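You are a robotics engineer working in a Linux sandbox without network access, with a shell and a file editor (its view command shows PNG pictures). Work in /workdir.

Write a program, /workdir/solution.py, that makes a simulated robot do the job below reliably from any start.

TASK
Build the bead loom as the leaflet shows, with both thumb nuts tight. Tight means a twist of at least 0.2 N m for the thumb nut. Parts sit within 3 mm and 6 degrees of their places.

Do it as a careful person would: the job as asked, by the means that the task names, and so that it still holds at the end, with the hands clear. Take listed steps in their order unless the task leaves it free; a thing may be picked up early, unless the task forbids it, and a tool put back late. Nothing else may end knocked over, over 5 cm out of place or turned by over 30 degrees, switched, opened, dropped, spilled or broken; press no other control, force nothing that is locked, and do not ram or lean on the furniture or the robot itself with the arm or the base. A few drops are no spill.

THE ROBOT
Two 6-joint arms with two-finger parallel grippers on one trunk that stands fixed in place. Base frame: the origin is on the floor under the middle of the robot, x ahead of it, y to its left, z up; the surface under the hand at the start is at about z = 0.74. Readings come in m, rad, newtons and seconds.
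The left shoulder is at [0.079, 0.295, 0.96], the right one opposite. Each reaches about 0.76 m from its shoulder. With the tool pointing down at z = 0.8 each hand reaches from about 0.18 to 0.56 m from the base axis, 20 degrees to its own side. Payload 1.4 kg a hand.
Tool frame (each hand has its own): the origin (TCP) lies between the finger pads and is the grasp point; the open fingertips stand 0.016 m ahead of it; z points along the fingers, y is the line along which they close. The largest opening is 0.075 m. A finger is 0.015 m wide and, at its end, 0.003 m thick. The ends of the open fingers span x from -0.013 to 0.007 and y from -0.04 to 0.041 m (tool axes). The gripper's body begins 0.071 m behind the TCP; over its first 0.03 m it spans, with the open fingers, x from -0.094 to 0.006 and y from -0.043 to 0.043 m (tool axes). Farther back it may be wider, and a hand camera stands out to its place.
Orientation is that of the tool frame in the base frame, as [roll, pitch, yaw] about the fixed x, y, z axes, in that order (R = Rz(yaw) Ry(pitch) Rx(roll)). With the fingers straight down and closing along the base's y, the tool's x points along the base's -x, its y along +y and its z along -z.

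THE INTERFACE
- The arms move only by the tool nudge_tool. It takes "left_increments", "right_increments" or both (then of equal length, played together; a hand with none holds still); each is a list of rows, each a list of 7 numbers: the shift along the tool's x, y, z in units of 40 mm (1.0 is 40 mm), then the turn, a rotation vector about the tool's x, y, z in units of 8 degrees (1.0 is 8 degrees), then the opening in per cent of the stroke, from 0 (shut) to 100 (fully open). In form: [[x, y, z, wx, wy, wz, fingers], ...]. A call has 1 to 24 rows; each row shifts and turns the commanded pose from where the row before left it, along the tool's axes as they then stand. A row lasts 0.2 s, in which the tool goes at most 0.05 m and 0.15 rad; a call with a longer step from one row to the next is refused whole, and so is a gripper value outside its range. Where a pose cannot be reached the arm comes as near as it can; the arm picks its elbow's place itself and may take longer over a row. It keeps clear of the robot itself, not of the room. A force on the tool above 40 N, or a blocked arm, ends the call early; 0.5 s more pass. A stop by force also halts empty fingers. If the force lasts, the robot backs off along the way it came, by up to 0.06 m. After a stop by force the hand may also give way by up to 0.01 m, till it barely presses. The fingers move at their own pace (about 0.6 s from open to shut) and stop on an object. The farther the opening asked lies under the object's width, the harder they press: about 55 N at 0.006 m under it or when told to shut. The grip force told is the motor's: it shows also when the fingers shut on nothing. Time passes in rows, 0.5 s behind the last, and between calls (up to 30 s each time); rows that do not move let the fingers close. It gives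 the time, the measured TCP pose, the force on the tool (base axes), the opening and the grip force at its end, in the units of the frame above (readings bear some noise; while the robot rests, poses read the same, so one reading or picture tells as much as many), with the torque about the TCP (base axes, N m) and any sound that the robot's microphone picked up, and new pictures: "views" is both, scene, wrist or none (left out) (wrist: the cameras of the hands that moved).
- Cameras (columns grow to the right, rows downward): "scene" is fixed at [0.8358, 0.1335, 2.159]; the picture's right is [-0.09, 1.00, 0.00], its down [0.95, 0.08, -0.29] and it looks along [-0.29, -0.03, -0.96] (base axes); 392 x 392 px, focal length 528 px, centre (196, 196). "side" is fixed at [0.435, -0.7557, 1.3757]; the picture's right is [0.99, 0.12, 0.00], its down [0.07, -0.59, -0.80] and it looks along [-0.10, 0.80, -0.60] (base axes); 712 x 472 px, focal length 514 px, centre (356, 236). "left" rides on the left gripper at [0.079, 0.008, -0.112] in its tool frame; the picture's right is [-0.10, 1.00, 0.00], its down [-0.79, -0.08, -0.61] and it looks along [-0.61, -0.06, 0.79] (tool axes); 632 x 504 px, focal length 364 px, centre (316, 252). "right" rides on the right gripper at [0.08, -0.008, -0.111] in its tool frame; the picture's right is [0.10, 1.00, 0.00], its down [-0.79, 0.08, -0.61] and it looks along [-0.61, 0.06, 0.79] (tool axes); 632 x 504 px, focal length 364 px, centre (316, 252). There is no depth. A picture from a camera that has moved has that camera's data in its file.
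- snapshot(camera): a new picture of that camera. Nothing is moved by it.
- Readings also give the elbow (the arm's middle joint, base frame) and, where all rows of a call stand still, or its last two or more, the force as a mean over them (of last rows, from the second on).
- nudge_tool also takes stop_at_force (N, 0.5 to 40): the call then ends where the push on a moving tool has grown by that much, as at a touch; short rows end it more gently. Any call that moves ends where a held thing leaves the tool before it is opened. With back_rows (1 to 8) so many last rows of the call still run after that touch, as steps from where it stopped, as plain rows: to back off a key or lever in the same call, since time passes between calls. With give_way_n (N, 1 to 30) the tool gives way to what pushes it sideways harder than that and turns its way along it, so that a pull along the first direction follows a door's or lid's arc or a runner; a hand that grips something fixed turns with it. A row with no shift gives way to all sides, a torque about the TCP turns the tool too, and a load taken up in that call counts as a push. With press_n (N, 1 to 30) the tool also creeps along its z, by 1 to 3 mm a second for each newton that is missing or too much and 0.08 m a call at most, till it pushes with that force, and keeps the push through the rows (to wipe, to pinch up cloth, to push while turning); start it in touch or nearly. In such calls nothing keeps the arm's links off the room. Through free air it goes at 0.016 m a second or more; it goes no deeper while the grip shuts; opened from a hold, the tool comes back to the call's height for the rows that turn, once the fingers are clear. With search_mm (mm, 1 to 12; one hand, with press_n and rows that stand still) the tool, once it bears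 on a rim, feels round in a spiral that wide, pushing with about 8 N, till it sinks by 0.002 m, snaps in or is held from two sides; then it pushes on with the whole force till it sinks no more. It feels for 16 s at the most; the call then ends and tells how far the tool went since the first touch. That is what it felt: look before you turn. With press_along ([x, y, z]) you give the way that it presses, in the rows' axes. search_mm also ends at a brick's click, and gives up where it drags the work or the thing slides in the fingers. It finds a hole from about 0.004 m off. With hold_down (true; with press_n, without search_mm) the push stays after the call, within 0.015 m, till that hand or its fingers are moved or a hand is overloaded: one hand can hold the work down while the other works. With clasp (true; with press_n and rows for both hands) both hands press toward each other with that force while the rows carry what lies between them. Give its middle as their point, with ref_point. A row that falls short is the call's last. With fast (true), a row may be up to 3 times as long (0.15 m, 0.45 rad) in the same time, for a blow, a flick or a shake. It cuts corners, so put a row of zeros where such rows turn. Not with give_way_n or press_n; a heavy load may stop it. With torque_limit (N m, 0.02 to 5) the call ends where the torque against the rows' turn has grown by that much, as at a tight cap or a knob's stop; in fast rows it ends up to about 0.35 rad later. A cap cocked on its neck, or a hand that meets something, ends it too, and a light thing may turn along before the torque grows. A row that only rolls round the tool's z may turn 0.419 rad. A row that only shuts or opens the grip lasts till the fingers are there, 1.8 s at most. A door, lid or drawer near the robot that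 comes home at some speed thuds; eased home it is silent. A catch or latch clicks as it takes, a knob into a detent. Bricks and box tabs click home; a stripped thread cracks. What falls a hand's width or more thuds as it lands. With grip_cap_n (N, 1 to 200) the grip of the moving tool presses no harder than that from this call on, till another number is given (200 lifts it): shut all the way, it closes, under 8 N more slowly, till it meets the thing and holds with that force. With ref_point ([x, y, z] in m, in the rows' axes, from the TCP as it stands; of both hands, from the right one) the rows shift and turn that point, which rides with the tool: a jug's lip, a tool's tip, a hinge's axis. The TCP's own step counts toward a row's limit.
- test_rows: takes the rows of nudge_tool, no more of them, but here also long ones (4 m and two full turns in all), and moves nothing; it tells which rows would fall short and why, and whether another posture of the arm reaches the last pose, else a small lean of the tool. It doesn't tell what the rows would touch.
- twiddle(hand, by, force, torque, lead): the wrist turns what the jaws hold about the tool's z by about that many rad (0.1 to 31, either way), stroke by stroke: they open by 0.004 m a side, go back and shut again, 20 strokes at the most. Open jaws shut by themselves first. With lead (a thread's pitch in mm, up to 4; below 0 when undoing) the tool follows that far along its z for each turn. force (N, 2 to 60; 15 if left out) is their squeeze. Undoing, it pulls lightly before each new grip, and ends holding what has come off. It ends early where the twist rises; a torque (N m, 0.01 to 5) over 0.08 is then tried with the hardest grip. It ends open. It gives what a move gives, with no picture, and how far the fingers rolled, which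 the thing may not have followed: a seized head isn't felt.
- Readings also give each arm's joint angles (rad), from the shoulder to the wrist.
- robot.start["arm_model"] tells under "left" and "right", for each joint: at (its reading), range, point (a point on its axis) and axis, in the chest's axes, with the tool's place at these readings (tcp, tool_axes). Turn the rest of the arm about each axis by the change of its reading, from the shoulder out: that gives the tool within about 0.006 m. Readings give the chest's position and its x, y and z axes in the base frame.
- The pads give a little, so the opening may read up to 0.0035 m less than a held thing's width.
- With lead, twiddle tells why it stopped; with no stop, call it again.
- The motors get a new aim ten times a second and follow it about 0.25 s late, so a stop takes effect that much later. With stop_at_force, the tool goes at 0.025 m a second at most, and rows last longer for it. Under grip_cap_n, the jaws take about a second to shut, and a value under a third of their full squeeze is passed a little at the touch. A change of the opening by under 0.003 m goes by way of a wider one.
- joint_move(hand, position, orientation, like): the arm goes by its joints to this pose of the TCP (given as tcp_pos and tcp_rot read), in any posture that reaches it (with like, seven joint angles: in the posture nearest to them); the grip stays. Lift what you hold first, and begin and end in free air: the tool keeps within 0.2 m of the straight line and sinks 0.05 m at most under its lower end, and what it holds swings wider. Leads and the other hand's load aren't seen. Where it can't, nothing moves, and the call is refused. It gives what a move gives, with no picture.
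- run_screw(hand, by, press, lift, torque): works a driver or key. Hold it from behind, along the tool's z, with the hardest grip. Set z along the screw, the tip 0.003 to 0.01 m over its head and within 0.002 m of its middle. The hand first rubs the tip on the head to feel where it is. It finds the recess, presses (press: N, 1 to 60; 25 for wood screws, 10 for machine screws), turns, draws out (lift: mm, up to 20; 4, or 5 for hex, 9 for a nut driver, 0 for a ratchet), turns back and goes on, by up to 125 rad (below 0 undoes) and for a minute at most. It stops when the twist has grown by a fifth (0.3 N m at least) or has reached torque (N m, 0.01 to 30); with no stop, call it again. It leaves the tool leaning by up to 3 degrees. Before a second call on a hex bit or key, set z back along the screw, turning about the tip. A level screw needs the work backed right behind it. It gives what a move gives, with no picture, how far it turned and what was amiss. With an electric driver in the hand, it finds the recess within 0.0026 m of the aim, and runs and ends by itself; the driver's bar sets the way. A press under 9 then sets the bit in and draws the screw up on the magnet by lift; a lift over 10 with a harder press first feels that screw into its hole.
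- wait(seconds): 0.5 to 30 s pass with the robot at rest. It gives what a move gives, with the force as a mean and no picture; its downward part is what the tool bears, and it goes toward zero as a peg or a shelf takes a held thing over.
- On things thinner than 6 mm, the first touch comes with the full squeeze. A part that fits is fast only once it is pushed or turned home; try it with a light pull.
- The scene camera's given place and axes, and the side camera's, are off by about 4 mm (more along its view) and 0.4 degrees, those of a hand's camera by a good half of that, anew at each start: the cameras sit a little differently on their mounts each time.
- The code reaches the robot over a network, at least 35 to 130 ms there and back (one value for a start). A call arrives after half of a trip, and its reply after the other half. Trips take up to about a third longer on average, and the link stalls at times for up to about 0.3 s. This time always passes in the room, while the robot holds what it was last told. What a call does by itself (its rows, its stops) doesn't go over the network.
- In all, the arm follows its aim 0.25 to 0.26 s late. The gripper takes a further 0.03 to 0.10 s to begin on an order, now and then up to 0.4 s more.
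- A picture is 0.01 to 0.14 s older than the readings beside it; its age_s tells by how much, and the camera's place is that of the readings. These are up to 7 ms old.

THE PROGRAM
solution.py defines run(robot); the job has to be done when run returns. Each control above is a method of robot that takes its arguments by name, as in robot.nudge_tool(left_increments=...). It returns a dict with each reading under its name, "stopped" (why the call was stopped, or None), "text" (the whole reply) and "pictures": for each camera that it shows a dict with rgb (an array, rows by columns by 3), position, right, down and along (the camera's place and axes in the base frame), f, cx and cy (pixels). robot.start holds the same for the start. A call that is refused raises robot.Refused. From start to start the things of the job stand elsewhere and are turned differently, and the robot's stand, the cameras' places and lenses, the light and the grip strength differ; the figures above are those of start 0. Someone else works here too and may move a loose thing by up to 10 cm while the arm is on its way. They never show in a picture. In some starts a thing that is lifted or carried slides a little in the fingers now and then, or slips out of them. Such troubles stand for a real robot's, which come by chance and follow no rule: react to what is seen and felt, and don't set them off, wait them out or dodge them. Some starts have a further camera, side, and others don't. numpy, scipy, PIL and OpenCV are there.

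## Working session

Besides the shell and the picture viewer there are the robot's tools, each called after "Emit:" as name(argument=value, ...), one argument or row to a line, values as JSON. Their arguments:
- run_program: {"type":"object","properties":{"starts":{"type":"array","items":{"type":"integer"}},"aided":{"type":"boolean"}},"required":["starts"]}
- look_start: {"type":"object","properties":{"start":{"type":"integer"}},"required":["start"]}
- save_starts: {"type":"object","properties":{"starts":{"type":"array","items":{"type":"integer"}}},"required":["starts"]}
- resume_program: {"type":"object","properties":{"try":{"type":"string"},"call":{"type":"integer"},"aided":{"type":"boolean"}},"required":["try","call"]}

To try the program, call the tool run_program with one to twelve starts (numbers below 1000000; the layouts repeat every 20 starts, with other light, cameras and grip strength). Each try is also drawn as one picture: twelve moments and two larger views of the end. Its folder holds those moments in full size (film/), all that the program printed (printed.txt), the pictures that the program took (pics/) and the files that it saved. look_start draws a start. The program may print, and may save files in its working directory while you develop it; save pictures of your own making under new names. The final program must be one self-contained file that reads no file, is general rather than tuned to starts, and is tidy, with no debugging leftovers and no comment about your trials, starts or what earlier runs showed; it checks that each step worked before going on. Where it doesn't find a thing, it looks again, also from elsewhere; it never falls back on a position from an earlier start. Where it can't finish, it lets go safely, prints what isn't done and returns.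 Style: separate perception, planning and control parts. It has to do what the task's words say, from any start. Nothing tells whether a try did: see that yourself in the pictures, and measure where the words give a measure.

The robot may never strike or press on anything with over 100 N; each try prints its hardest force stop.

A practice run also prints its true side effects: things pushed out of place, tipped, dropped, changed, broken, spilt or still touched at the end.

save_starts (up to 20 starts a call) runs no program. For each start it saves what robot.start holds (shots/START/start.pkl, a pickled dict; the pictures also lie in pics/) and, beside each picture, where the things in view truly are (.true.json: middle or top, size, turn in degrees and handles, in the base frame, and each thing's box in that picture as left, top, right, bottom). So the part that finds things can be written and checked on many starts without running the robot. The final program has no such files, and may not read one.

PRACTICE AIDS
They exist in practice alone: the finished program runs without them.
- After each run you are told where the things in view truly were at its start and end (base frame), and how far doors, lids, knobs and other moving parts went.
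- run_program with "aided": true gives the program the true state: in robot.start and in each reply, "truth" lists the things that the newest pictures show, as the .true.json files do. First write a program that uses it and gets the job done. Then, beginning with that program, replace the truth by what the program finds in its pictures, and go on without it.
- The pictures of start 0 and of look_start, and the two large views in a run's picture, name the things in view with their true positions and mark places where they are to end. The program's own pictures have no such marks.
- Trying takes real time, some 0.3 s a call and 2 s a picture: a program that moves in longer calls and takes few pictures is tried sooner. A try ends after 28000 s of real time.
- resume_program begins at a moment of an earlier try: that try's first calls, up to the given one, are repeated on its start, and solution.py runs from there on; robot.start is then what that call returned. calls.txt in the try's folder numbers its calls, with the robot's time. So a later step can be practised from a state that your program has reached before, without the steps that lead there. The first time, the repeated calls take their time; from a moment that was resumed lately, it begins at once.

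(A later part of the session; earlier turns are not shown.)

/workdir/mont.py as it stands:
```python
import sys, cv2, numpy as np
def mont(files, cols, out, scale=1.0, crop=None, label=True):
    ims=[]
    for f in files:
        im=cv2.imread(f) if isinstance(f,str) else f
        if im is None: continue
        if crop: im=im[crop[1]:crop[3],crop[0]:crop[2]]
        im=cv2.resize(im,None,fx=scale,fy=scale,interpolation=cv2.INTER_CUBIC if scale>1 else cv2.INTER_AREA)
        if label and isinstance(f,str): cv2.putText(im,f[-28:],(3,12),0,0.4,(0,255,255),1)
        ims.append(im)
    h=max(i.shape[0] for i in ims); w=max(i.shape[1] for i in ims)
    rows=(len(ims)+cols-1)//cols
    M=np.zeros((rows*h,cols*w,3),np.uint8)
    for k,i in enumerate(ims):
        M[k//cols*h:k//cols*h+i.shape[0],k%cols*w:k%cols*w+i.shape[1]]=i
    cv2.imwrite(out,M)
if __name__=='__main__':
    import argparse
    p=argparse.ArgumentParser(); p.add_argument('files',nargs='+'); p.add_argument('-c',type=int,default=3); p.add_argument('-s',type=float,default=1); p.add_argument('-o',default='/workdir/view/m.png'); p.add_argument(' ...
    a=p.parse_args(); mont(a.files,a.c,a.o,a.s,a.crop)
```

```bash
cd /workdir && cat src/p7_arm.py src/p4_world.py
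```

```text
# ==================================================================================================
# Control: one soft arm
# ==================================================================================================

class Trouble(Exception):
    """A step did not work as planned."""


class Arm:
    """Moves an arm along joint paths, with its command ahead of each joint by that joint's friction."""

    FRICTION = np.array([7, 18, 14, 14, 13, 13]) / 1000
    LEAD = np.array([6.7, 7, 11.5, 11.5, 11, 10.6]) / 1000
    BEARING, LIFTING = np.array([[0, 1.35, 0, 0, 0, 0], [0, 1, 1.7, 7, 12, 0]]) / 1000  # more lead for each N m
    RUN_UP = np.array([12, 12, 12, 15, 15, 15]) / 1000
    STIFFNESS = np.array([80, 80, 80, 10, 10, 10]) * 1000

    def __init__(self, robot, hand):
        self.robot, self.hand, self.name = robot, hand, hand.name
        self.trims = {way: np.zeros(6) for way in (1, -1)}
        self.opening, self.calls = FULL_OPENING, 0
        self.read(robot.start)

    def read(self, reply, command=None):
        """Takes in the robot's reply to a command. Where that is not known, the readings stand in for it."""
        rotation = Rotation.from_euler("xyz", reply[self.name + "_tcp_rot"]).as_matrix()
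        tool = pose_of(rotation, np.array(reply[self.name + "_tcp_pos"]) * 1000)
        self.reply, self.readings = reply, joint_angles(self.hand.side, tool)
        self.command = self.readings if command is None else command
        self.drive = np.clip((self.command - self.readings) / self.FRICTION, -1, 1)
        self.hand.read(self.readings, self.drive, 1000 * reply[self.name + "_width"])

    def twist(self):
        """The torque about the vertical that the motors feel against a clockwise turn, in N m."""
        return self.reply[self.name + "_wrist_torque"][2]

    def leads(self, way):
        """How far the command runs ahead of each joint that moves this way. Lifting a weight takes more."""
        weight = self.hand.parent.weight
        return way * (self.LEAD + np.abs(weight) * (self.BEARING + self.LIFTING * (way * weight < 0))) + self.trims[way]

    def jump(self, q):
        """A move by the robot's own planner, if it agrees, after which the command is known exactly."""
        pose = tool_pose(self.hand.side, q)
        with suppress(self.robot.Refused):
            reply = self.robot.joint_move(hand=self.name, position=(pose[:3, 3] / 1000).tolist(),
                                          orientation=Rotation.from_matrix(pose[:3, :3]).as_euler("xyz").tolist(),
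                                          like=np.insert(q, 2, 0).tolist())
            self.calls = 0
            self.read(reply, q)

    def reset(self):
        """Sets the command anew, since the robot's drifts from it with every call."""
        self.jump(self.command)

    def rows(self, commands, stride):
        rows, pose = [], tool_pose(self.hand.side, self.command)
        for command in commands:
            goal = tool_pose(self.hand.side, command)
            twist = to_twist(inverse(pose) @ goal)
            for step in between(pose, goal, 1 + int(max(norm(twist[:3]) / 48, norm(twist[3:]) / 0.145) / stride)):
                twist, pose = to_twist(inverse(pose) @ step), step
                rows.append([*twist[:3] / 40, *twist[3:] / (8 * DEG), 100 * self.opening / FULL_OPENING])
        return np.array(rows).tolist()

    def play(self, commands, look=False, **options):
        """Sends joint commands, one set a row. If the robot halts, the command is set anew where it stands."""
        if not np.isfinite(commands).all():
            raise Trouble(f"the {self.name} arm is too short")
        rows = self.rows(commands, 3 if options.get("fast") else 1)
        for start in range(0, len(rows), 24):
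            options[self.name + "_increments"] = rows[start:start + 24]
            try:
                reply = self.robot.nudge_tool(views="wrist" if look and start + 24 >= len(rows) else "none", **options)
            except self.robot.Refused as refusal:
                reply = self.robot.wait(seconds=0.5) | {"stopped": str(refusal)}
            if reply["stopped"] or "out of reach" in reply["text"]:
                self.read(reply)
                self.reset()
                raise Trouble(reply["stopped"] or f"the {self.name} arm fell short")
        self.calls += 1
        self.read(reply, commands[-1])

    def follow(self, path, look=False, opening=None, push=0.0, rest=1, **options):
        """Sets the fingers, passes through joint readings, one set a row, and rests at the last.

        All the way the joints bear down on what the tool touches with push newtons.
        """
        pause = [] if opening is None else [self.command]
        self.opening = self.opening if opening is None else opening
        links = self.hand.parent.links
        load = -push * np.r_[Z, np.cross(links[-1][:3, 3], Z)] @ joint_twists(self.hand.side, links) / self.STIFFNESS
        steps = np.diff([self.readings, *path], axis=0)
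        way = np.where(np.abs(steps) > 0.0008, np.sign(steps), np.clip(load / 0.004, -1, 1))
        commands = path + load + (self.leads(1) * (1 + way) + self.leads(-1) * (1 - way)) / 2
        self.play([*pause, *commands, *[commands[-1]] * rest], look, **options)

    def through(self, poses):
        return np.array([self.hand.readings_at(pose, self.drive) for pose in poses])

    def glide(self, goal, pace=5.0, look=False, push=0.0):
        """Moves the tool straight to the goal, by pace millimetres a row."""
        count = 1 + int(separation(self.hand.pose, goal, 50) / pace)
        self.follow(self.through(between(self.hand.pose, goal, count)), look, push=push)

    def withdraw(self, distance, look=False):
        """Draws the fingers straight up and off, or as far as the arm can stretch."""
        goal = shift(*upward(self.hand.pose) * distance) @ self.hand.pose
        self.glide(within_reach(self.hand, goal), 8, look)

    def settle(self, goal, start):
        """Comes to the goal by way of the start, with every joint in steady motion, and looks."""
        first = self.hand.readings_at(within_reach(self.hand, start))
        way = np.where(self.hand.readings_at(goal) > first, 1, -1)
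        last = self.hand.readings_at(goal, way)
        if not np.isfinite(last).all():
            raise Trouble(f"the {self.name} arm is too short")
        first = last - way * np.maximum(way * (last - first), self.RUN_UP)
        back = np.linspace(self.readings, first, 3 + int(np.abs(first - self.readings).max() / 0.03))[1:]
        self.follow(np.vstack([back, np.linspace(first, last, 4)[1:]]), look=True)
        for sign, trims in self.trims.items():
            trims[:] = np.clip(trims + 0.5 * (way == sign) * np.clip(last - self.readings, -0.01, 0.01), -0.013, 0.013)

    def wiggle(self, centre, radius, heading, push):
        """Bears down and rubs to and fro through the centre, so that a part on a rim finds its hole."""
        rows = np.arange(1, 25)
        angles, offsets = (heading + 60 * ((rows - 1) // 8)) * DEG, radius * np.sin(rows * np.pi / 4)
        poses = [shift(offset * np.cos(angle), offset * np.sin(angle)) @ centre for offset, angle in zip(offsets, angles)]
        self.follow(np.array([self.hand.readings_at(pose) for pose in poses[:-2] + [centre]]), look=True, push=push)

    def relax(self):
        """Takes all load off the joints."""
        self.follow(np.array([self.readings]))

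    def set_opening(self, opening, look=False, **options):
        self.opening = float(np.clip(opening, 0, FULL_OPENING))
        self.play([self.command] * 2, look, **options)


@dataclass(eq=False)
class Kind:
    name: str
    shape: Shape
    axis: np.ndarray = None  # the axis of a round part, about which it looks the same

    def __post_init__(self):
        corners = np.vstack(self.shape.corners)
        self.hull = corners[ConvexHull(corners).vertices]
        self.middle, self.half = (corners.max(0) + corners.min(0)) / 2, np.ptp(corners, axis=0) / 2
        self.radius = norm(corners - self.middle).max()


BASE, STAND, REST = Kind("base", base_shape()), Kind("stand", stand_shape()), Kind("rest", rest_shape())
CHEEK, BAR, LEAFLET = Kind("cheek", cheek_shape()), Kind("bar", bar_shape()), Kind("leaflet", leaflet_shape())
ROLLER, REED, NUT = Kind("roller", roller_shape(), X), Kind("reed", reed_shape(), X), Kind("nut", nut_shape(), Z)
TEAL, RED = Kind("teal spool", spool_shape(), Z), Kind("red spool", spool_shape(), Z)
TRUNK = Kind("trunk", trunk_shape())


STOCK = [BASE, LEAFLET, REST, REST, STAND, STAND, BAR, BAR, TEAL, RED, NUT, NUT]
CONTENTS = {STAND: [(CHEEK, shift(0, 24, 16)), (CHEEK, shift(0, -24, 16))],
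            REST: [(ROLLER, shift(0, 24, 19.7)), (REED, shift(0, -24.4, 20))]}
# The ways in which each part can stand or lie on the table.
STANCES = {CHEEK: [shift(z=TENON)] + [shift(z=5.9) @ turn(X, way * np.pi / 2) for way in (1, -1)],
           ROLLER: [shift(z=11)], REED: [shift(z=6)], BAR: [SAME],
           NUT: [SAME, shift(z=12.9) @ ALONG_X, shift(z=NUT_HEIGHT) @ turn(X, np.pi)],
           TEAL: [SAME, shift(z=17) @ ALONG_X], RED: [SAME, shift(z=17) @ ALONG_X]}


def is_round(kind, stance):
    """Tells whether a part in this stance looks the same from all sides."""
    return kind.axis is Z and abs(stance[2, 2]) > 0.7


class Body(Frame):
    """A thing on the table, in another thing or in a hand."""

    def __init__(self, estimates, kind):
        super().__init__(estimates, None, SAME, np.zeros((6, 6)))
        self.kind, self.slack = kind, np.zeros((6, 6))
        self.found, self.origin, self.misses = False, None, 0  # origin is the pose from which it was taken

    @property
    def known(self):
        return self.found and (not isinstance(self.parent, Body) or self.parent.known)

    def put(self, parent, local, cov, slack, axes=SAME):
        """Sets the pose anew. cov is its uncertainty and slack how it may be moved, both in these axes."""
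        convert = adjoint(axes)
        if self.kind.axis is not None:
            convert[3:] -= np.outer(self.kind.axis, self.kind.axis @ convert[3:])
        self.parent, self.local, self.found, self.misses = parent, local, True, 0
        self.slack = convert @ slack @ convert.T
        self.filter.loosen(self, convert @ cov @ convert.T, keep=0)

    def put_on_table(self, pose):
        self.put(None, pose, spread(8, 8, 0.2, 0.05, 0.05, 4), spread(8, 8, 0, 0, 0, 6), level_axes(pose))

    def put_on_things(self, pose):
        self.put(None, pose, spread(8, 8, 6, 8, 8, 4), spread(5, 5, 3, 4, 4, 5), level_axes(pose))

    def put_at(self, pose, flat):
        (self.put_on_table if flat else self.put_on_things)(pose)

    def lose(self):
        """Forgets where the body is, but for a hint where to look first."""
        self.local, self.parent, self.found = self.pose, None, False


class World:
    """All that is known about the hands and the things, kept up to date from pictures."""

    GOOD_FIT, SURE_FIT = 0.45, 0.58

    def __init__(self):
        self.filter = Filter()
        self.hands = {name: Hand(self.filter, name) for name in SIDES}
        self.bodies = []
        for kind in STOCK:
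            holder = self.add(kind)
            for part, local in CONTENTS.get(kind, []):
                self.add(part).put(holder, local, spread(1, 1, 0.5, 1, 1, 1), spread(3, 3, 3, 3, 3, 3))
        self.base, self.borders = self.bodies[0], None

    def add(self, kind):
        self.bodies.append(Body(self.filter, kind))
        return self.bodies[-1]

    def things(self):
        return [body for body in self.bodies if body.known]

    def missing(self):
        return [body for body in self.bodies if not body.found]

    def held(self, hand):
        return [body for body in self.bodies if body.parent is hand]

    def in_hands(self):
        return [body for body in self.bodies if isinstance(body.parent, Hand)]

    def mark_borders(self):
        """Takes the ground that the things span as the part of the table that is sure to be there."""
        corners = np.vstack([carry(body.pose, body.kind.hull) for body in self.things()])
        self.borders = ConvexHull(corners[:, :2]).equations

    def overhang(self, points):
        """How far points lie outside the borders."""
        return (points[..., :2] @ self.borders[:, :2].T + self.borders[:, 2]).max(-1)

    def clearance(self, poses, points, without=()):
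        """For each pose, how far points that ride with it stay from the table and the things."""
        points = points @ poses[:, :3, :3].transpose(0, 2, 1) + poses[:, None, :3, 3]
        gaps = np.minimum(points[..., 2] - TABLE + 7, 30) * (points[..., 2] > TABLE + 0.3)
        things = [(body.kind, body.pose) for body in self.things() if body not in without]
        for kind, pose in things + [(TRUNK, SAME)]:
            local, solids = carry(inverse(pose), points), kind.shape.planes
            near = (np.abs(local - kind.middle) < kind.half + 30).all(-1)
            planes, starts = np.vstack(solids), np.cumsum([0] + [len(solid) for solid in solids[:-1]])
            distances = np.maximum.reduceat(local[near] @ planes[:, :3].T + planes[:, 3], starts, axis=1)
            gaps[near] = np.minimum(gaps[near], distances.min(1, initial=30))
        return gaps.min(1)

    def solids(self, view, pose, kind, without=()):
        """The convex solids, in the camera's frame, that may hide a thing of this kind at this pose."""
        back, shapes = view.back, list(view.gripper)
        target = carry(back @ pose, kind.middle)
        for body in self.things():
            if body not in without:
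                middle = carry(back @ body.pose, body.kind.middle)
                nearest = target * np.clip(middle @ target / (target @ target), 0, 1)
                if norm(middle - nearest) < body.kind.radius + kind.radius:
                    shapes.append((body.kind.shape, body.pose))
        return [planes @ inverse(back @ place) for shape, place in shapes for planes in shape.planes]

    def relation(self, view, frame):
        """A frame's pose as the camera sees it, the Jacobian of its twist and that twist's covariance."""
        jacobian = adjoint(inverse(frame.pose)) @ (frame.jacobian() - view.camera.jacobian())
        return view.back @ frame.pose, jacobian, jacobian @ self.filter.cov @ jacobian.T

    def absorb(self, view, frame, match, doubt):
        self.filter.update(self.relation(view, frame)[1], *soften(match, doubt))

    def track(self, view, body, loose=True):
        """Fits a body near where it is expected. Returns the match, or None if it is out of sight.

        A loose body may also have been moved a little.
        """
        shape, others = body.kind.shape, self.solids(view, body.pose, body.kind, [body])
        pose, _, prior = self.relation(view, body)
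        doubt = view.doubt(pose, body.kind.radius)
        match = view.match(shape, pose, others, prior + doubt)
        if loose and match and match.score < 0.85:
            moved = view.match(shape, pose, others, prior + doubt + body.slack)
            if moved and moved.score > max(match.score + 0.08, self.GOOD_FIT + 0.08):
                self.filter.loosen(body, body.slack)
                match = moved
        if not match or match.score < self.GOOD_FIT:
            return match
        jump = norm(match.twist[:3]) + norm(match.twist[3:]) * body.kind.radius
        if jump > 8:
            self.absorb(view, body, match, doubt + spread(*[jump / 30] * 3, *[jump / 30 / body.kind.radius / DEG] * 3))
            pose, _, prior = self.relation(view, body)
            match = view.match(shape, pose, others, prior + 4 * doubt)
        if match:
            self.absorb(view, body, match, doubt)
        return match

    def relocate(self, view):
        """Allows for an unusual error of the arm, if the base fits well with it but not without."""
        base, cov = self.base, self.filter.cov.copy()

        def score():
            pose, _, prior = self.relation(view, base)
            match = view.match(BASE.shape, pose, self.solids(view, base.pose, BASE, [base]), prior + base.slack)
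            return match.score if match and match.count > 100 else self.SURE_FIT

        if score() < self.SURE_FIT:
            self.filter.loosen(view.camera.parent, spread(7, 7, 7, 1.5, 1.5, 1.5))
            if score() < self.SURE_FIT + 0.1:
                self.filter.cov = cov

    def observe(self, view, first=()):
        """Tracks all known bodies in a picture, the named and the large ones first. Returns their matches.

        A thing on the table that twice fails to show where it should is taken to have been moved.
        """
        bodies = [*first] + sorted((body for body in self.bodies if body not in first), key=lambda body: -body.kind.radius)
        matches = {body: self.track(view, body, body in first or not body.parent) for body in bodies if body.known}
        for body, match in matches.items():
            if match and match.score > self.SURE_FIT:
                body.misses = 0
            elif match and match.score < 0.33 and match.count > 60 and not body.parent:
                body.misses += norm(body.pose[:3, 3] - view.camera.pose[:3, 3]) < 480
                if body.misses > 1:
                    body.lose()
        return matches

    def take(self, body, hand):
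        """Hands a body to the fingers that have shut on it."""
        local, body.origin = inverse(hand.pose) @ body.pose, body.pose
        body.put(hand, local, spread(1.2, 1.2, 1.0, 1.5, 2, 1.5), spread(4, 0.3, 4, 1, 8, 1), inverse(local))

    def seat(self, body, holder, local):
        """Records that a body sits in another, with a little play."""
        body.put(holder, local, spread(0.4, 0.4, 0.3, 1, 0.5, 1), spread(2, 2, 3, 3, 3, 3))

    def calibrate(self, view):
        """Finds how the camera sits on its hand from the outline of the open fingers."""
        hand = view.camera.parent
        pose, _, prior = self.relation(view, hand)
        match = view.match(hand.JAWS, pose, [], prior)
        if match and match.score > 0.7:
            self.absorb(view, hand, match, spread(0.5, 0.3, 0.7, 2, 2, 2))
        return match
```

```bash
cd /workdir && cat src/p5_find.py dev/harness.py dev/stub.py dev/final.py; cat dev/lg.py dev/m.py dev/t48.py
```

```text
# ==================================================================================================
# Perception: finding things whose place is not known
# ==================================================================================================

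Sighting = namedtuple("Sighting", "score pose flat", defaults=[True])  # flat if it lies right on the table


def paints(view):
    """Masks of what differs from the table, judged against the colour of the wood nearby."""
    image = view.image + 2
    red, green, blue = image.transpose(2, 0, 1)
    bright = red + green + blue
    wood = (red > 1.3 * blue) & (green > 0.66 * red) & (green < 1.02 * red) & (bright > 0.6 * np.percentile(bright, 85))
    colour = np.median(image[wood] if wood.any() else image.reshape(-1, 3), axis=0)
    wood &= norm(image / bright[..., None] - colour / colour.sum()) < 0.06
    coarse = cv2.resize(np.dstack([image * wood[..., None], wood]), None, fx=1 / 8, fy=1 / 8, interpolation=cv2.INTER_AREA)
    coarse = cv2.GaussianBlur(coarse, (0, 0), 5) + 0.02 * np.r_[colour, 1].astype(np.float32)
    relative = image / cv2.resize(coarse[..., :3] / coarse[..., 3:], tuple(view.size))
    red, green, blue = relative.transpose(2, 0, 1)
    return {"odd": norm(relative - 1) > 0.27, "dark": green < 0.7, "white": (blue > 1.2 * red) & (green > 0.7),
            "teal": green > 1.5 * red, "red": red > 1.8 * green, "warm": red > 0.9 * green}


class Search:
    """Finds things in a picture: footprints vote for likely places, and the edge fit decides."""

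    TABLE_X, TABLE_Y, SMALL_X, NEAR = (170, 900), (-720, 720), 800, 570
    LOOKS = {BASE: {"dark": 0.4}, STAND: {"dark": 0.2}, REST: {"dark": 0.5}, BAR: {"dark": 0.7},
             LEAFLET: {"white": 0.4}, TEAL: {"teal": 0.06, "white": 0.15}, RED: {"red": 0.06, "white": 0.15},
             NUT: {"odd": 0.5}, ROLLER: {"dark": 0.4, "warm": 0.6}, REED: {"odd": 0.4}, CHEEK: {"warm": 0.6}}

    def __init__(self, world, view):
        self.world, self.view, self.paints = world, view, paints(view)
        self.back, self.gripper = view.back, view.gripper

    def silhouette(self, shapes):
        """The mask of the pixels that shapes cover at their poses."""
        mask = np.zeros(self.view.image.shape[:2], np.uint8)
        for shape, pose in shapes:
            for corners in (carry(self.back @ pose, corners) for corners in shape.corners):
                if (corners[:, 2] > 1).all():
                    outline = np.clip(self.view.project(corners), -5000, 5000).round().astype(np.int32)
                    cv2.fillConvexPoly(mask, cv2.convexHull(outline), 1)
        return mask

    def beside(self, bodies):
        """The mask of the pixels that show neither these bodies nor the gripper."""
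        shapes = [(body.kind.shape, body.pose) for body in bodies] + self.gripper
        return cv2.dilate(self.silhouette(shapes), np.ones((5, 5))) == 0

    def votes(self, evidence, points):
        pixels = self.view.project(points)
        columns, rows = np.moveaxis(np.clip(pixels + 1.5, 0, self.view.size + 1).astype(int), -1, 0)
        return evidence[rows, columns]

    def likely_poses(self, kind, free, count=3):
        """Poses in which the thing's footprint covers odd pixels with the table around it, and their spacing."""
        leaning = kind is LEAFLET
        evidence = np.pad(np.where(self.paints["white" if leaning else "odd"], 1, -1).astype(np.float32) * free, 1)
        face, corners = (LEAFLET_BOARD, [(0, -209, 0), (297, 209, 0)]) if leaning else (SAME, kind.hull)
        middle, half = (np.max(corners, 0) + np.min(corners, 0)) / 2, np.ptp(corners, axis=0) / 2 * [1, 1, 0]
        pitch, grid = float(np.clip(half[:2].min() / 4, 3, 14)), np.mgrid[-1:1:5j, -1:1:5j, 0:1].reshape(3, -1).T
        inner, ring = 0.7 * half * grid, (half + 7 + pitch) * grid[np.abs(grid).max(1) == 1]
        weights = np.r_[[1 / len(inner)] * len(inner), [-0.7 / len(ring)] * len(ring)].astype(np.float32)
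        probes = carry(face, middle + np.vstack([inner, ring]))
        spots = np.mgrid[slice(*self.TABLE_X, pitch), slice(*self.TABLE_Y, pitch), TABLE:TABLE + 1].reshape(3, -1).T
        seen = carry(self.back, spots + probes.mean(0))
        near = (kind is BASE) | (norm(seen) < self.NEAR) & (spots[:, 0] < self.SMALL_X)
        spots = spots[leaning | near & (self.votes(evidence, seen) > 0)]
        seen = carry(self.back, spots)[:, None].astype(np.float32)
        headings = range(-60, 61, 5) if leaning else range(0, 180, 180 if abs(half[0] - half[1]) < 1 else 10)
        turns = [turn(Z, heading * DEG) for heading in headings]
        votes = np.array([self.votes(evidence, seen + np.float32(probes @ (self.back @ turned)[:3, :3].T)) @ weights
                          for turned in turns])
        best, poses = votes.max(0), []
        while len(poses) < count and best.max(initial=0) > (1.37 if kind is BAR else 0.9):
            index = best.argmax()
            poses.append(shift(*spots[index]) @ turns[votes[:, index].argmax()])
            best[norm(spots - spots[index]) < norm(half)] = 0
        return poses, pitch

    def looks_right(self, kind, shape, pose, free):
        covered = (self.silhouette([(shape, pose)]) > 0) & free
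        return covered.sum() > 40 and all(self.paints[paint][covered].mean() > share
                                          for paint, share in self.LOOKS[kind].items())

    def fit(self, kind, shape, poses, reach):
        """The edge fits of a shape that lies on the table near each of these poses."""
        others = self.world.solids(self, poses[0], kind)
        for pose in poses:
            level = adjoint(level_axes(pose))
            prior = level @ spread(reach, reach, 1, 0.3, 0.3, 6) @ level.T
            match = self.view.match(shape, self.back @ pose, others, prior)
            if match and match.count > min(3 * kind.radius, 100):
                x, y, _, _, _, angle = np.linalg.solve(level, match.twist)
                yield Sighting(match.score, pose_of(turn(Z, angle)[:3, :3] @ pose[:3, :3], pose[:3, 3] + (x, y, 0)))

    def sightings(self, body):
        """Places that look like the body, with all that sits in it, standing on the table."""
        kind, shape, free = body.kind, Shape(body.kind.shape.step), self.beside(self.world.things())
        shape.join(kind.shape, SAME)
        for part in self.world.held(body):
            shape.join(part.kind.shape, part.local)
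        poses, pitch = self.likely_poses(kind, free)
        for pose in poses:
            if kind is BASE and pose[:3, 0] @ body.pose[:3, 0] < 0:
                pose = pose @ turn(Z, np.pi)
            if self.looks_right(kind, shape, pose, free):
                turned = [pose @ turn(Z, heading * DEG) for heading in range(0, 360, 15 if kind in CONTENTS else 360)]
                for sighting in self.fit(kind, shape, turned, 1.3 * pitch):
                    if sighting.score > 0.73 and self.looks_right(kind, shape, sighting.pose, free):
                        yield sighting

    def discover(self, bodies):
        """Puts those of the missing bodies that stand on the table in the picture into the world."""
        for body in bodies:
            sightings = self.sightings(body) if body.kind in STOCK else []
            sighting = max(sightings, key=lambda sighting: sighting.score, default=None)
            if sighting:
                body.put_on_table(sighting.pose)
                self.world.track(self.view, body)


class Sweep(Search):
    """Looks for a fallen part, on the table or on other things, by the edges that nothing else explains."""

    TILE, PITCH, NEAR, LEVELS = 100, 4, 430, (0, 8, 16, 28, 44, 62)

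    def __init__(self, world, view, kind):
        super().__init__(world, view)
        self.kind, self.things = kind, world.things()
        self.free = self.beside(body for body in self.things if body.kind is LEAFLET)
        self.fresh = self.free.astype(np.float32)
        for body in self.things:
            for pixel in self.pixels(body.kind, body.pose, [body]):
                cv2.circle(self.fresh, pixel.round().astype(int).tolist(), 3, 0, -1)
        self.field = cv2.GaussianBlur(view.directions * self.fresh[..., None], (0, 0), 2)

    def pixels(self, kind, pose, without=()):
        """Where the edges of a thing at this pose show."""
        return self.view.samples(kind.shape, self.back @ pose, self.world.solids(self, pose, kind, without)).pixels

    def match(self, pose, prior):
        """The fit near a pose, weighed down by what one picture may get wrong, or None."""
        doubt, others = self.view.doubt(self.back @ pose, self.kind.radius), self.world.solids(self, pose, self.kind)
        match = self.view.match(self.kind.shape, self.back @ pose, others, prior + doubt)
        return match and Match(*match[:3], *soften(match, 2 * doubt))

    def merit(self, pose):
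        """How well the part shows at this pose, or None if that is out of sight."""
        match, pixels = self.match(pose, spread(*[0.3] * 6)), self.pixels(self.kind, pose)
        if not match or len(pixels) <= 40:
            return None
        fresh = self.view.lookup(self.fresh, pixels[None]).mean()
        return match.score * min(1, fresh / 0.7) * self.looks_right(self.kind, self.kind.shape, pose, self.free)

    def tiles(self, around):
        """The middles of squares in sight, at each level at which something there could bear the part."""
        tops = np.vstack([[(0, 0, TABLE)]] + [carry(body.pose, body.kind.shape.edges[:, 0])
                                              for body in self.things if body.kind is not LEAFLET])
        grid = itertools.product(range(*self.TABLE_X, self.TILE), range(*self.TABLE_Y, self.TILE))
        for x, y in grid if around is None else [around[:2]]:
            seen = carry(self.back, (x, y, TABLE))
            if 0 < seen[2] and norm(seen) < self.NEAR and self.view.inside(self.view.project(seen), -50):
                top = tops[norm(tops[:, :2] - (x, y)) < 0.7 * self.TILE + self.kind.radius, 2].max(initial=TABLE)
                yield from (shift(x, y, TABLE + level) for level in self.LEVELS if TABLE + level < top + 5)

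    def best_shift(self, tile, lie):
        """The pose, shifted within its tile to where its edges meet most fresh ones, with that merit."""
        pose = tile @ lie
        points, tangents, _ = self.kind.shape.seen_from(inverse(self.back @ pose)[:3, 3])
        chosen = np.linspace(0, len(points) - 1, 48).astype(int)
        starts, ends = (carry(self.back @ pose, p[chosen]) for p in (points, points + tangents))
        along = unit(self.view.project(ends) - self.view.project(starts))
        doubled = np.c_[along[:, 1] ** 2 - along[:, 0] ** 2, -2 * along.prod(1)]
        span = slice(-self.TILE / 2, self.TILE / 2, self.PITCH)
        offsets = np.mgrid[span, span, 0:1].reshape(3, -1).T
        pixels = self.view.project(np.float32(starts) + np.float32(offsets @ self.back[:3, :3].T)[:, None])
        merits = self.view.lookup(self.field, pixels, cv2.BORDER_CONSTANT).reshape(len(offsets), -1) @ doubled.ravel()
        return Sighting(merits.max(), shift(*offsets[merits.argmax()]) @ pose, tile[2, 3] == TABLE)

    def guesses(self, around=None):
        """Rough poses of the part in each of its stances, anywhere in sight or only around a point."""
        kind, tiles = self.kind, list(self.tiles(around))
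        for stance in STANCES[kind]:
            spin = 1 if is_round(kind, stance) else 360 if kind in (CHEEK, NUT) else 180
            lies = [turn(Z, heading * DEG) @ stance for heading in np.arange(0, spin, 450 / kind.radius)]
            found = best_first(self.best_shift(tile, lie) for tile in tiles for lie in lies)
            for flat in (True, False):
                yield from [guess for guess in found if guess.flat == flat][:6]


def best_first(sightings):
    return sorted(sightings, key=lambda sighting: -sighting.score)


def weigh(sweeps, guess):
    """Fits a guessed pose to the pictures of several sweeps at once, and scores it by them all."""
    pose, level, kind = guess.pose, adjoint(level_axes(guess.pose)), sweeps[0].kind
    doubt = level @ (spread(4, 4, 0.3, 0.1, 0.1, 5) if guess.flat else spread(4, 4, 6, 12, 12, 5)) @ level.T
    for prior in (doubt, 0.3 * doubt):
        matches = [match for sweep in sweeps if (match := sweep.match(pose, prior))]
        if matches:
            information, pull = sum(match.information for match in matches), sum(match.pull for match in matches)
            pose = pose @ from_twist(prior @ np.linalg.solve(np.eye(6) + information @ prior, pull))
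    merits = [merit for sweep in sweeps if (merit := sweep.merit(pose)) is not None]
    gap = sweeps[0].world.clearance(pose[None], np.vstack([kind.shape.edges[:, 0], kind.shape.rods[:, :3]]))[0]
    possible = gap > -2 if guess.flat else gap < 14
    score = possible * sum(merits) / max(len(merits), min(len(sweeps), 2))
    return Sighting(score - 0.04 * (not guess.flat), pose, guess.flat)


import os; os.environ['OMP_NUM_THREADS']='1'; os.environ['OPENBLAS_NUM_THREADS']='1'
import sys; sys.path.insert(0,'/workdir/dev'); sys.path.insert(0,'/workdir')
import loom, json, time, pickle, traceback, re, copy
from loom import *
import models
cv2.setNumThreads(1)
np.set_printoptions(precision=1,suppress=True,linewidth=200)
KINDS={k.name:k for k in vars(loom).values() if isinstance(k,Kind)}
def mm(M): M=M.copy(); M[:3,3]*=1000; return M
def truth(s):
    th=json.load(open(f'/workdir/shots/{s%20}/pics/000_scene.true.json'))['things']
    out=[(n,mm(M)) for n,M in models.truth_poses(th)]
    sp=[t['name'].replace(' thread','') for t in th if 'spool' in t['name']]
    return [(sp.pop(0) if n=='spool' else n,M) for n,M in out]
def overlay(w,view,s=1,jaws=False):
    im=cv2.resize(np.clip(view.image[:,:,::-1],0,255).astype(np.uint8),None,fx=s,fy=s,interpolation=cv2.INTER_CUBIC)
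    back=inverse(view.camera.pose)
    items=[(b.kind.shape,b.pose,w.solids(view,b.pose,b.kind,[b])) for b in w.bodies if b.known]
    if jaws: items.append((Hand.JAWS,view.camera.parent.pose,[]))
    for sh,P,so in items:
        for p in view.samples(sh,back@P,so).pixels: cv2.circle(im,tuple(int(v) for v in ((p+.5)*s-.5)*16),16 if s>1.5 else 10,(0,255,0),-1,cv2.LINE_AA,4)
    return im
class Watchdog(BaseException): pass
class Spy:
    "wraps the robot: logs every call"
    def __init__(s,robot,limit): s.r=robot; s.start=robot.start; s.Refused=robot.Refused; s.n=0; s.log=[]; s.out=open('log.txt','w',buffering=1); s.clock=0; s.limit=limit; s.troubles=0
    def say(s,*a):
        f=lambda x:'%.2f'%x if isinstance(x,float) else '' if x is None else [(t['name'][-4:],t['centre'],t['yaw']) for t in x if 'base' in t['name'] or 'nut' in t['name'] and t['centre'][2]>.77] if isinstance(x,list) and x and isinstance(x[0],dict) else x
        print('[%d %.0fs]'%(s.n,s.clock),*map(f,a),file=s.out)
    def __getattr__(s,name):
        if name.startswith('__'): raise AttributeError(name)
        def call(**k):
            if s.clock>s.limit or os.path.exists('/workdir/STOP'): raise Watchdog()
            try: r=getattr(s.r,name)(**k)
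            except s.Refused as e: s.say('!! refused',name,e); raise
            s.n+=1; s.clock=r.get('clock',s.clock)
            s.log.append((s.n,name,k,{a:b for a,b in r.items() if a!='pictures'}))
            t=r['text']; odd=[l for l in t.split('\n') if not re.match(r'^(clock|left_|right_|chest|truth|left joints|right joints)',l) and l.strip()]
            if r.get('stopped') or re.search('short|reach|meet|sound|heard|click|thud',t): s.say('!!',name,'|',' '.join(odd)[:300])
            return r
        return call
def init_truth(w,s):
    tr=truth(s)
    for b in w.bodies:
        if not b.parent and b.kind is not LEAFLET:
            i=[n for n,M in tr].index(b.kind.name); b.put_on_table(tr.pop(i)[1])
def instrument(spy):
    os.makedirs('ov',exist_ok=True); spy.views=[]; spy.moves=[]
    Worker.note=lambda self,*a: spy.say(*a)
    observe=World.observe
    def observe2(self,view,first=()):
        hand=view.camera.parent; before=hand.pose; m=observe(self,view,first)
        cv2.imwrite('ov/%03d.jpg'%spy.n,overlay(self,view,1.5),[1,80])
        spy.say('   see',hand.name[0],' '.join('%s %.2f/%d'%(b.kind.name[:5],m[b].score,m[b].count) if m.get(b) else b.kind.name[:5]+' -' for b in first),'| bad:',' '.join('%s %.2f/%d'%(b.kind.name[:5],x.score,x.count) for b,x in m.items() if x and x.score<.55 and b not in first),'| hand',to_twist(inverse(before)@hand.pose)[:3])
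        spy.views.append((spy.n,hand.name,hand.parent.readings,hand.parent.drive,hand.pose,hand.camera.pose,[(b.kind.name,b.pose) for b in self.bodies if b.known],hand.width))
        return m
    World.observe=observe2
    put,lose=Body.put_on_table,Body.lose
    def put2(self,pose): put(self,pose); spy.say('found',self.kind.name,pose[:3,3],np.degrees(np.arctan2(pose[1,0],pose[0,0])))
    def lose2(self): lose(self); spy.say('LOST',self.kind.name,self.pose[:3,3])
    Body.put_on_table,Body.lose=put2,lose2
    sweep=Worker.sweep
    def sweep2(self,body,hand):
        t=time.process_time(); sweep(self,body,hand); key=body.kind.name
        tr=[(x['centre'],x['yaw'],x['tilt']) for c in spy.log[-1:] for x in c[3].get('truth') or [] if (key in x['name'] or key.replace(' ',' thread ') in x['name']) and 'stand' not in x['name'] and 'rest' not in x['name'] and norm(np.array(x['centre'])*1000-body.pose[:3,3])<250]
        spy.say('   swept %.1fs'%(time.process_time()-t),body.found,str(tr))
    Worker.sweep=sweep2
    play=Arm.play
    def play2(self,commands,*a,**k):
        q0,c0=self.readings,self.command; play(self,commands,*a,**k)
        spy.moves.append((spy.n,self.name,sys._getframe(2).f_code.co_name,q0,c0,np.array(commands),self.readings,self.hand.width))
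    Arm.play=play2
    step=Job.step
    def step2(self,i):
        checkpoint(self,spy); step(self,i)
    Job.step=step2
def checkpoint(job,spy):
    w=job.worker; r=w.robot; w.robot=None; rep={}
    for a in w.arms.values(): a.robot=None; rep[a]=a.reply; a.reply={**a.reply,'pictures':{}}
    class P(pickle.Pickler):
        def persistent_id(s,o): return o.name if isinstance(o,Kind) else None
    P(open('ck_%03d.pkl'%spy.n,'wb')).dump(job)
    w.robot=r
    for a in w.arms.values(): a.robot=r; a.reply=rep[a]
def restore(path,spy):
    class U(pickle.Unpickler):
        def persistent_load(s,n): return KINDS[n]
    job=U(open(path,'rb')).load(); job.worker.robot=spy
    for a in job.worker.arms.values(): a.robot=spy
    return job
def start_number(): return int(re.search(r'start(\d+)',os.getcwd()).group(1))
def wrap(body,limit=1700):
    def run(robot):
        spy=Spy(robot,limit); instrument(spy); t=time.process_time()
        try: body(spy)
        except (Exception,Watchdog): spy.say(traceback.format_exc()); print(traceback.format_exc()[-300:])
        spy.say('cpu',time.process_time()-t)
        pickle.dump(dict(calls=spy.log,views=spy.views,moves=spy.moves),open('log.pkl','wb'))
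    return run
def inject(spy,plan):
    "dev only: plan = {(kind name, nth travel with it): fraction of the route}; opens the fingers there to practise finding fallen parts"
    travel=Worker.travel; count=Counter()
    def travel2(self,arm,goal,look=True):
        held=self.world.held(arm.hand)
        if held:
            count[held[0].kind.name]+=1; f=plan.get((held[0].kind.name,count[held[0].kind.name]))
            if f is not None:
                path=route(self.world,arm.hand,goal); arm.follow(path[:max(1,int(len(path)*f))])
                arm.reset(); arm.set_opening(arm.hand.width+12); arm.set_opening(0); spy.say('INJECT',held[0].kind.name,held[0].pose[:3,3])
                raise Trouble('the part left the hand')
        travel(self,arm,goal,look)
    Worker.travel=travel2
import sys; sys.path.insert(0,'/workdir/dev')
from harness import *
def body(spy):
    plan=json.load(open('/workdir/dev/inject.json')).get(str(start_number()),[])
    inject(spy,{(k,n):f for k,n,f in plan}); loom.run(spy)
run=wrap(body,3200)
import re,subprocess,sys
subprocess.run([sys.executable,'/workdir/dev/build.py'])
s=open('/workdir/dev/loom.py').read()
s=s.replace("    def note(self, *words):\n        pass\n\n","")
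s=''.join(l for l in s.splitlines(True) if '.note(' not in l and '# NOTE' not in l)
compile(s,'solution.py','exec')
open('/workdir/solution.py','w').write(s)
print(len(s.splitlines()),'lines; longest',max(map(len,s.splitlines())))
import sys,re
run,lo,hi=sys.argv[1],int(sys.argv[2]),int(sys.argv[3]); pat=sys.argv[4] if len(sys.argv)>4 else '.'; w=int(sys.argv[5]) if len(sys.argv)>5 else 150
for l in open(f'/workdir/runs/{run}/log.txt'):
    m=re.match(r'\[(\d+) ',l)
    if m and lo<=int(m.group(1))<=hi and re.search(pat,l):
        l=re.sub(r'^\[(\d+) \d+s\]',r'\1',l); l=re.sub(r' +',' ',l.strip()); l=l.replace('[ ','[').replace(' ]',']').replace("nudge_tool ",'').replace('| bad: |','|')
        l=re.sub(r"\('base', \[[^]]*\], ([-\d.]+)\)",r'B\1',l); l=re.sub(r"\(' nut', \[[^]]*, 0\.(\d+)\], ([-\d.]+)\)",r'N\1:\2',l); l=re.sub(r'(\d)\.(?=[ \]])',r'\1',l)
        print(l[:w])
import sys,cv2,glob; sys.path.insert(0,'/workdir')
from mont import mont
# usage: m.py cols scale x0,y0,x1,y1 run:call ...
cols=int(sys.argv[1]); s=float(sys.argv[2]); box=[int(v) for v in sys.argv[3].split(',')] if ',' in sys.argv[3] else None
ims=[]
for a in sys.argv[4:]:
    run,calls=a.split(':')
    for c in calls.split(','):
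        f=glob.glob(f'/workdir/runs/{run}/ov/{int(c):03d}.jpg') if c.isdigit() else sorted(glob.glob(f'/workdir/runs/{run}/{c}*'))[-1:]
        im=cv2.imread(f[0])
        if box: im=im[box[1]:box[3],box[0]:box[2]]
        im=cv2.resize(im,None,fx=s,fy=s,interpolation=cv2.INTER_AREA if s<1 else cv2.INTER_CUBIC); cv2.putText(im,run+':'+c,(4,14),0,0.5,(255,0,255),1); ims.append(im)
mont(ims,cols,'/workdir/view/m.png')
from off import *
job=restore(sys.argv[1],None); w=job.world; idx=job.undone()[0]; seat=job.seats[idx]
for part in [b for b in w.bodies if b.kind is seat.kind and b.parent is not w.base and b.known]:
    print(part.pose, job.shifts[part])
    picks=pick_plans(w,part); print([(h.name[0],i,round(p.cost,1),p.gap) for (h,i),p in sorted(picks.items(),key=lambda x:x[1].cost)])

    print('spots',free_spots(w,part))
    t=time.time(); st=choose_stage(w,part,picks.values(),seat); print(st and (st.cost,st.pose),time.time()-t)
```

```bash
cd /workdir && python dev/lg.py 029_start206 395 445 . 190 | grep -v '   see' | head -80
```

```text
395 see r base 0.97/149 | bad: bar 0.48/98 | hand [-0.4 -1.4 -0.1]
396 stroke 1440 [1.8 1.1 -0.6] [-5.2 -2.3 -5.7] [B91.0, N787:-124.0, N789:-106.0]
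397 end 40 [-3.1 0.5 -4.9] 8.00 25.00
398 see r base 0.92/160 | bad: bar 0.49/100 | hand [0.2 -1.4 -0.1]
399 stroke 1600 [3.5 1.8 -0.8] [-0.8 0.8 1.3] [B91.0, N787:-124.0, N788:96.0]
400 end 40 [-2.2 -0.2 0.9] 7.00 25.00
401 see r base 0.94/159 | bad: bar 0.52/102 | hand [-0.1 -1.4 -0.1]
403 stroke 1760 [2.5 2.4 -0.4] [-3.1 0.1 -4.8] [B91.0, N787:-124.0, N788:-61.0]
404 end 40 [-2.7 0.5 -4.7] 4.00 25.10
405 see r base 0.91/159 | bad: bar 0.52/101 | hand [0.3 -2 -0.4]
406 stroke 1920 [3.2 2 -0.1] [-2 0.4 1.9] [B91.0, N787:-124.0, N788:143.0]
407 end 40 [-2.2 -0.2 0.6] 7.00 25.40
408 see r base 0.96/147 | bad: bar 0.54/100 | hand [0.4 -1.7 -0.2]
409 stroke 2080 [1.2 1.8 -0.4] [-0.3 1.8 3.7] [B91.0, N787:-124.0, N787:-15.0]
410 end 40 [6.9 -9.7 2.6] 1.00 15.70
410 TROUBLE the fingers lost the nut
411 !! | stopped in row 1 (right hand): the held thing left the tool; the commanded pose is now the measured one
412 TROUBLE stopped in row 1 (right hand): the held thing left the tool; the commanded pose is now the measured one
415 strokes right 20 200 40
417 see r base 0.83/268 nut 0.81/77 | hand [-2.7 -1.4 0.2]
419 see r base 0.83/247 | hand [-1.8 -1.3 -0.1]
419 aim [0.3 -0.9 -0.7] 0.10
420 see r base 0.95/148 | bad: bar 0.48/86 | hand [0.3 -1.7 -0.4]
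421 stroke 2080 [0.6 -1.5 -0.8] [-0.3 -0 1.7] [B91.0, N787:-124.0, N787:-123.0]
422 end 40 [3 -5.6 -1.2] 10.00 24.20
423 see r base 0.98/146 | hand [0.8 -1.4 -0.2]
424 stroke 2240 [1.5 1.4 0.2] [-3.4 -0.5 -3.6] [B91.0, N787:-124.0, N787:-133.0]
425 end 40 [2.8 -6.3 -1.3] 8.00 24.00
426 see r base 0.96/146 | bad: bar 0.55/99 | hand [0.5 -2.1 -0.2]
427 stroke 2400 [1.7 1 0.2] [-1.5 1.3 1.6] [B90.0, N787:-124.0, N787:-136.0]
430 step 190 25.00 -0.00 [B90.0, N787:-124.0, N787:-144.0]
431 step 186 32.00 -0.00 [B90.0, N787:-124.0, N787:-148.0]
432 see r base 0.80/99 | bad: cheek 0.43/31 | hand [-0.3 -2.1 -0.7]
432 step 182 32.00 0.62 [B90.0, N787:-124.0, N787:-151.0]
433 see r base 0.86/116 | hand [0.3 -1.7 -0.1]
433 step 178 35.00 0.52 [B90.0, N787:-125.0, N787:-156.0]
434 see r base 0.85/130 | hand [-1.2 -0.5 -0.2]
434 step 174 42.00 0.49 [B90.0, N787:-125.0, N787:-160.0]
435 see r base 0.85/115 | hand [0.1 -0.8 0.2]
435 step 170 41.00 0.49 [B90.0, N787:-125.0, N787:-163.0]
436 see r base 0.79/93 | hand [-0.8 -0.5 -0.1]
436 step 166 47.00 0.51 [B90.0, N787:-125.0, N787:-167.0]
437 see r base 0.82/71 | hand [0.1 -0.7 -0]
437 step 162 57.00 0.52 [B90.0, N787:-125.0, N787:-170.0]
438 see r base 0.86/82 | hand [-0.5 -0.7 -0.2]
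438 step 158 61.00 0.54 [B90.0, N787:-125.0, N787:-174.0]
441 see r base 0.87/159 nut 0.77/86 | hand [-0.4 -0.6 -0]
441 nut at [0.1 -0 -0.1] [B90.0, N787:-125.0, N787:-174.0]
441 done 7
441 plan roller left 0.32 8 22
445 see l rest 0.83/150 rolle 0.84/109 | hand [-0.3 -0.8 -1]
```

```bash
cd /workdir && python dev/lg.py 029_start220 50 85 . 190 | head -70
```

```text
51 see l cheek 0.86/249 | hand [0.2 0.6 -0.3]
51 in hand [-0.5 1.4 0.5 0.1 0.5 0.2] 29.30
55 INJECT cheek [338.3 276.2 862.4]
55 TROUBLE the part left the hand
55 LOST cheek [338.3 276.2 862.4]
57 see l | hand [-0.4 -0.6 0.2]
57 sweep cheek 0.89 [314.5 233.4 745.9]
58 see l | hand [-0.3 0.1 0.2]
58 SWEEP cheek 0.86 [296.1 208.7 745.9] [-0.3 -0.9 0] [0.9 -0.3 0] True 2
58 found cheek [314.6 233.4 745.9] -19.84
58 swept 21.2s True [([0.34, 0.316, 0.785], -28.0, 0), ([0.291, 0.207, 0.746], -20.0, 90), ([0.524, 0.231, 0.787], 93.0, 0)]
58 plan cheek right 2.54 8 30
61 see r cheek 0.83/289 | hand [2.3 -3.3 0.7]
63 see r cheek 0.78/223 | hand [-0.7 0.8 -0.6]
63 aim [-0.5 0.2 1.9] 0.49
64 see r cheek 0.83/166 | hand [0.5 -0.1 -0.2]
64 at grasp [-0.8 -0.1 -0.1]
67 see r cheek 0.86/168 | hand [-0 -0.1 -0]
67 in hand [0.9 -0.5 0.2 -0.1 -0.7 0.2] 28.80
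67 stage [364.5 67.8 753]
69 !! | heard: thud stopped in row 11 (right hand): the held thing left the tool; the commanded pose is now the measured one
70 TROUBLE stopped in row 11 (right hand): the held thing left the tool; the commanded pose is now the measured one
70 LOST cheek [319.6 227.7 894.9]
74 see l | hand [0.2 -0 -0.1]
74 sweep cheek 0.43 [259.9 82.8 758.1]
74 swept 17.6s False [([0.34, 0.316, 0.785], -28.0, 0), ([0.524, 0.231, 0.787], 93.0, 0)]
75 see l | hand [-0.1 -0.1 0.1]
75 sweep cheek 0.44 [257 404.5 753]
75 swept 18.6s False [([0.34, 0.316, 0.785], -28.0, 0), ([0.524, 0.231, 0.787], 93.0, 0)]
77 see l | hand [0.4 0.5 0.1]
77 sweep cheek 0.24 [281.9 254.4 745.9]
77 swept 14.8s False [([0.34, 0.316, 0.785], -28.0, 0), ([0.524, 0.231, 0.787], 93.0, 0)]
78 see l | hand [-0.4 0.3 -0.1]
78 sweep cheek 0.47 [257 135.2 753]
78 swept 12.7s False [([0.34, 0.316, 0.785], -28.0, 0), ([0.524, 0.231, 0.787], 93.0, 0)]
79 see l | hand [-0.4 0.5 -0.2]
79 sweep cheek 0.41 [244.1 318.1 753]
79 swept 8.8s False [([0.34, 0.316, 0.785], -28.0, 0), ([0.524, 0.231, 0.787], 93.0, 0)]
81 see l | hand [-0 0.1 0.3]
81 sweep cheek 0.57 [224.1 -50.9 762.4]
84 see r | hand [1.1 -0.9 1.3]
```

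```bash
cd /workdir && python dev/m.py 2 0.7 - 029_start220:64,67 && ls runs/029_start220 runs/029_start220/film | head -40 && python - <<'E'
import pickle,numpy as np
L=pickle.load(open('/workdir/runs/029_start220/log.pkl','rb'))
for n,name,k,r in L['calls']:
    if 64<=n<=71: print(n,name,{a:(len(b) if isinstance(b,list) else b) for a,b in k.items()},r['right_tcp_pos'],r['right_tcp_rot'],r['right_width'],r['right_gripper_force'],r['right_wrist_force'],r['clock'])
E
```

```text
runs/029_start220:
calls.txt
ck_020.pkl
ck_041.pkl
ck_055.pkl
ck_070.pkl
ck_163.pkl
ck_185.pkl
ck_263.pkl
ck_332.pkl
film
film.png
log.pkl
log.txt
ov
pics
printed.txt
solution.py

runs/029_start220/film:
00_0s.png
01_52s.png
02_94s.png
03_173s.png
04_275s.png
05_470s.png
06_662s.png
07_921s.png
08_1095s.png
09_1340s.png
10_1580s.png
11_1822s.png
64 nudge_tool {'views': 'wrist', 'right_increments': 5} [0.2721, 0.1701, 0.7573] [3.059, 0.875, -1.981] 0.0458 0.0 [-1.6, -2.3, 1.6] 187.4
65 nudge_tool {'views': 'none', 'right_increments': 2} [0.272, 0.1706, 0.7581] [3.062, 0.878, -1.977] 0.0458 0.0 [-0.4, 0.3, 0.0] 188.7
66 nudge_tool {'views': 'none', 'grip_cap_n': 200, 'right_increments': 2} [0.2724, 0.1705, 0.7581] [3.062, 0.878, -1.977] 0.0288 55.3 [-0.5, -0.7, 0.5] 189.9
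67 nudge_tool {'views': 'wrist', 'right_increments': 6} [0.2725, 0.1705, 0.7799] [3.06, 0.878, -1.979] 0.0288 55.1 [0.5, -0.3, -2.9] 191.8
68 joint_move {'hand': 'right', 'position': 3, 'orientation': 3, 'like': 7} [0.2724, 0.1701, 0.7793] [3.06, 0.874, -1.979] 0.0288 54.5 [0.5, 1.2, -2.1] 192.9
69 nudge_tool {'views': 'none', 'right_increments': 24} [0.2782, 0.1621, 0.9091] [-3.096, 0.808, -1.864] 0.0001 41.3 [1.7, 1.9, 1.1] 195.8
70 joint_move {'hand': 'right', 'position': 3, 'orientation': 3, 'like': 7} [0.2784, 0.1635, 0.9099] [-3.108, 0.818, -1.878] 0.0001 41.6 [0.1, -0.1, -0.8] 196.7
71 nudge_tool {'views': 'none', 'right_increments': 24} [0.3691, -0.4256, 0.9729] [3.13, 0.277, 2.805] 0.0001 41.6 [-1.2, -0.2, -1.6] 202.2
```

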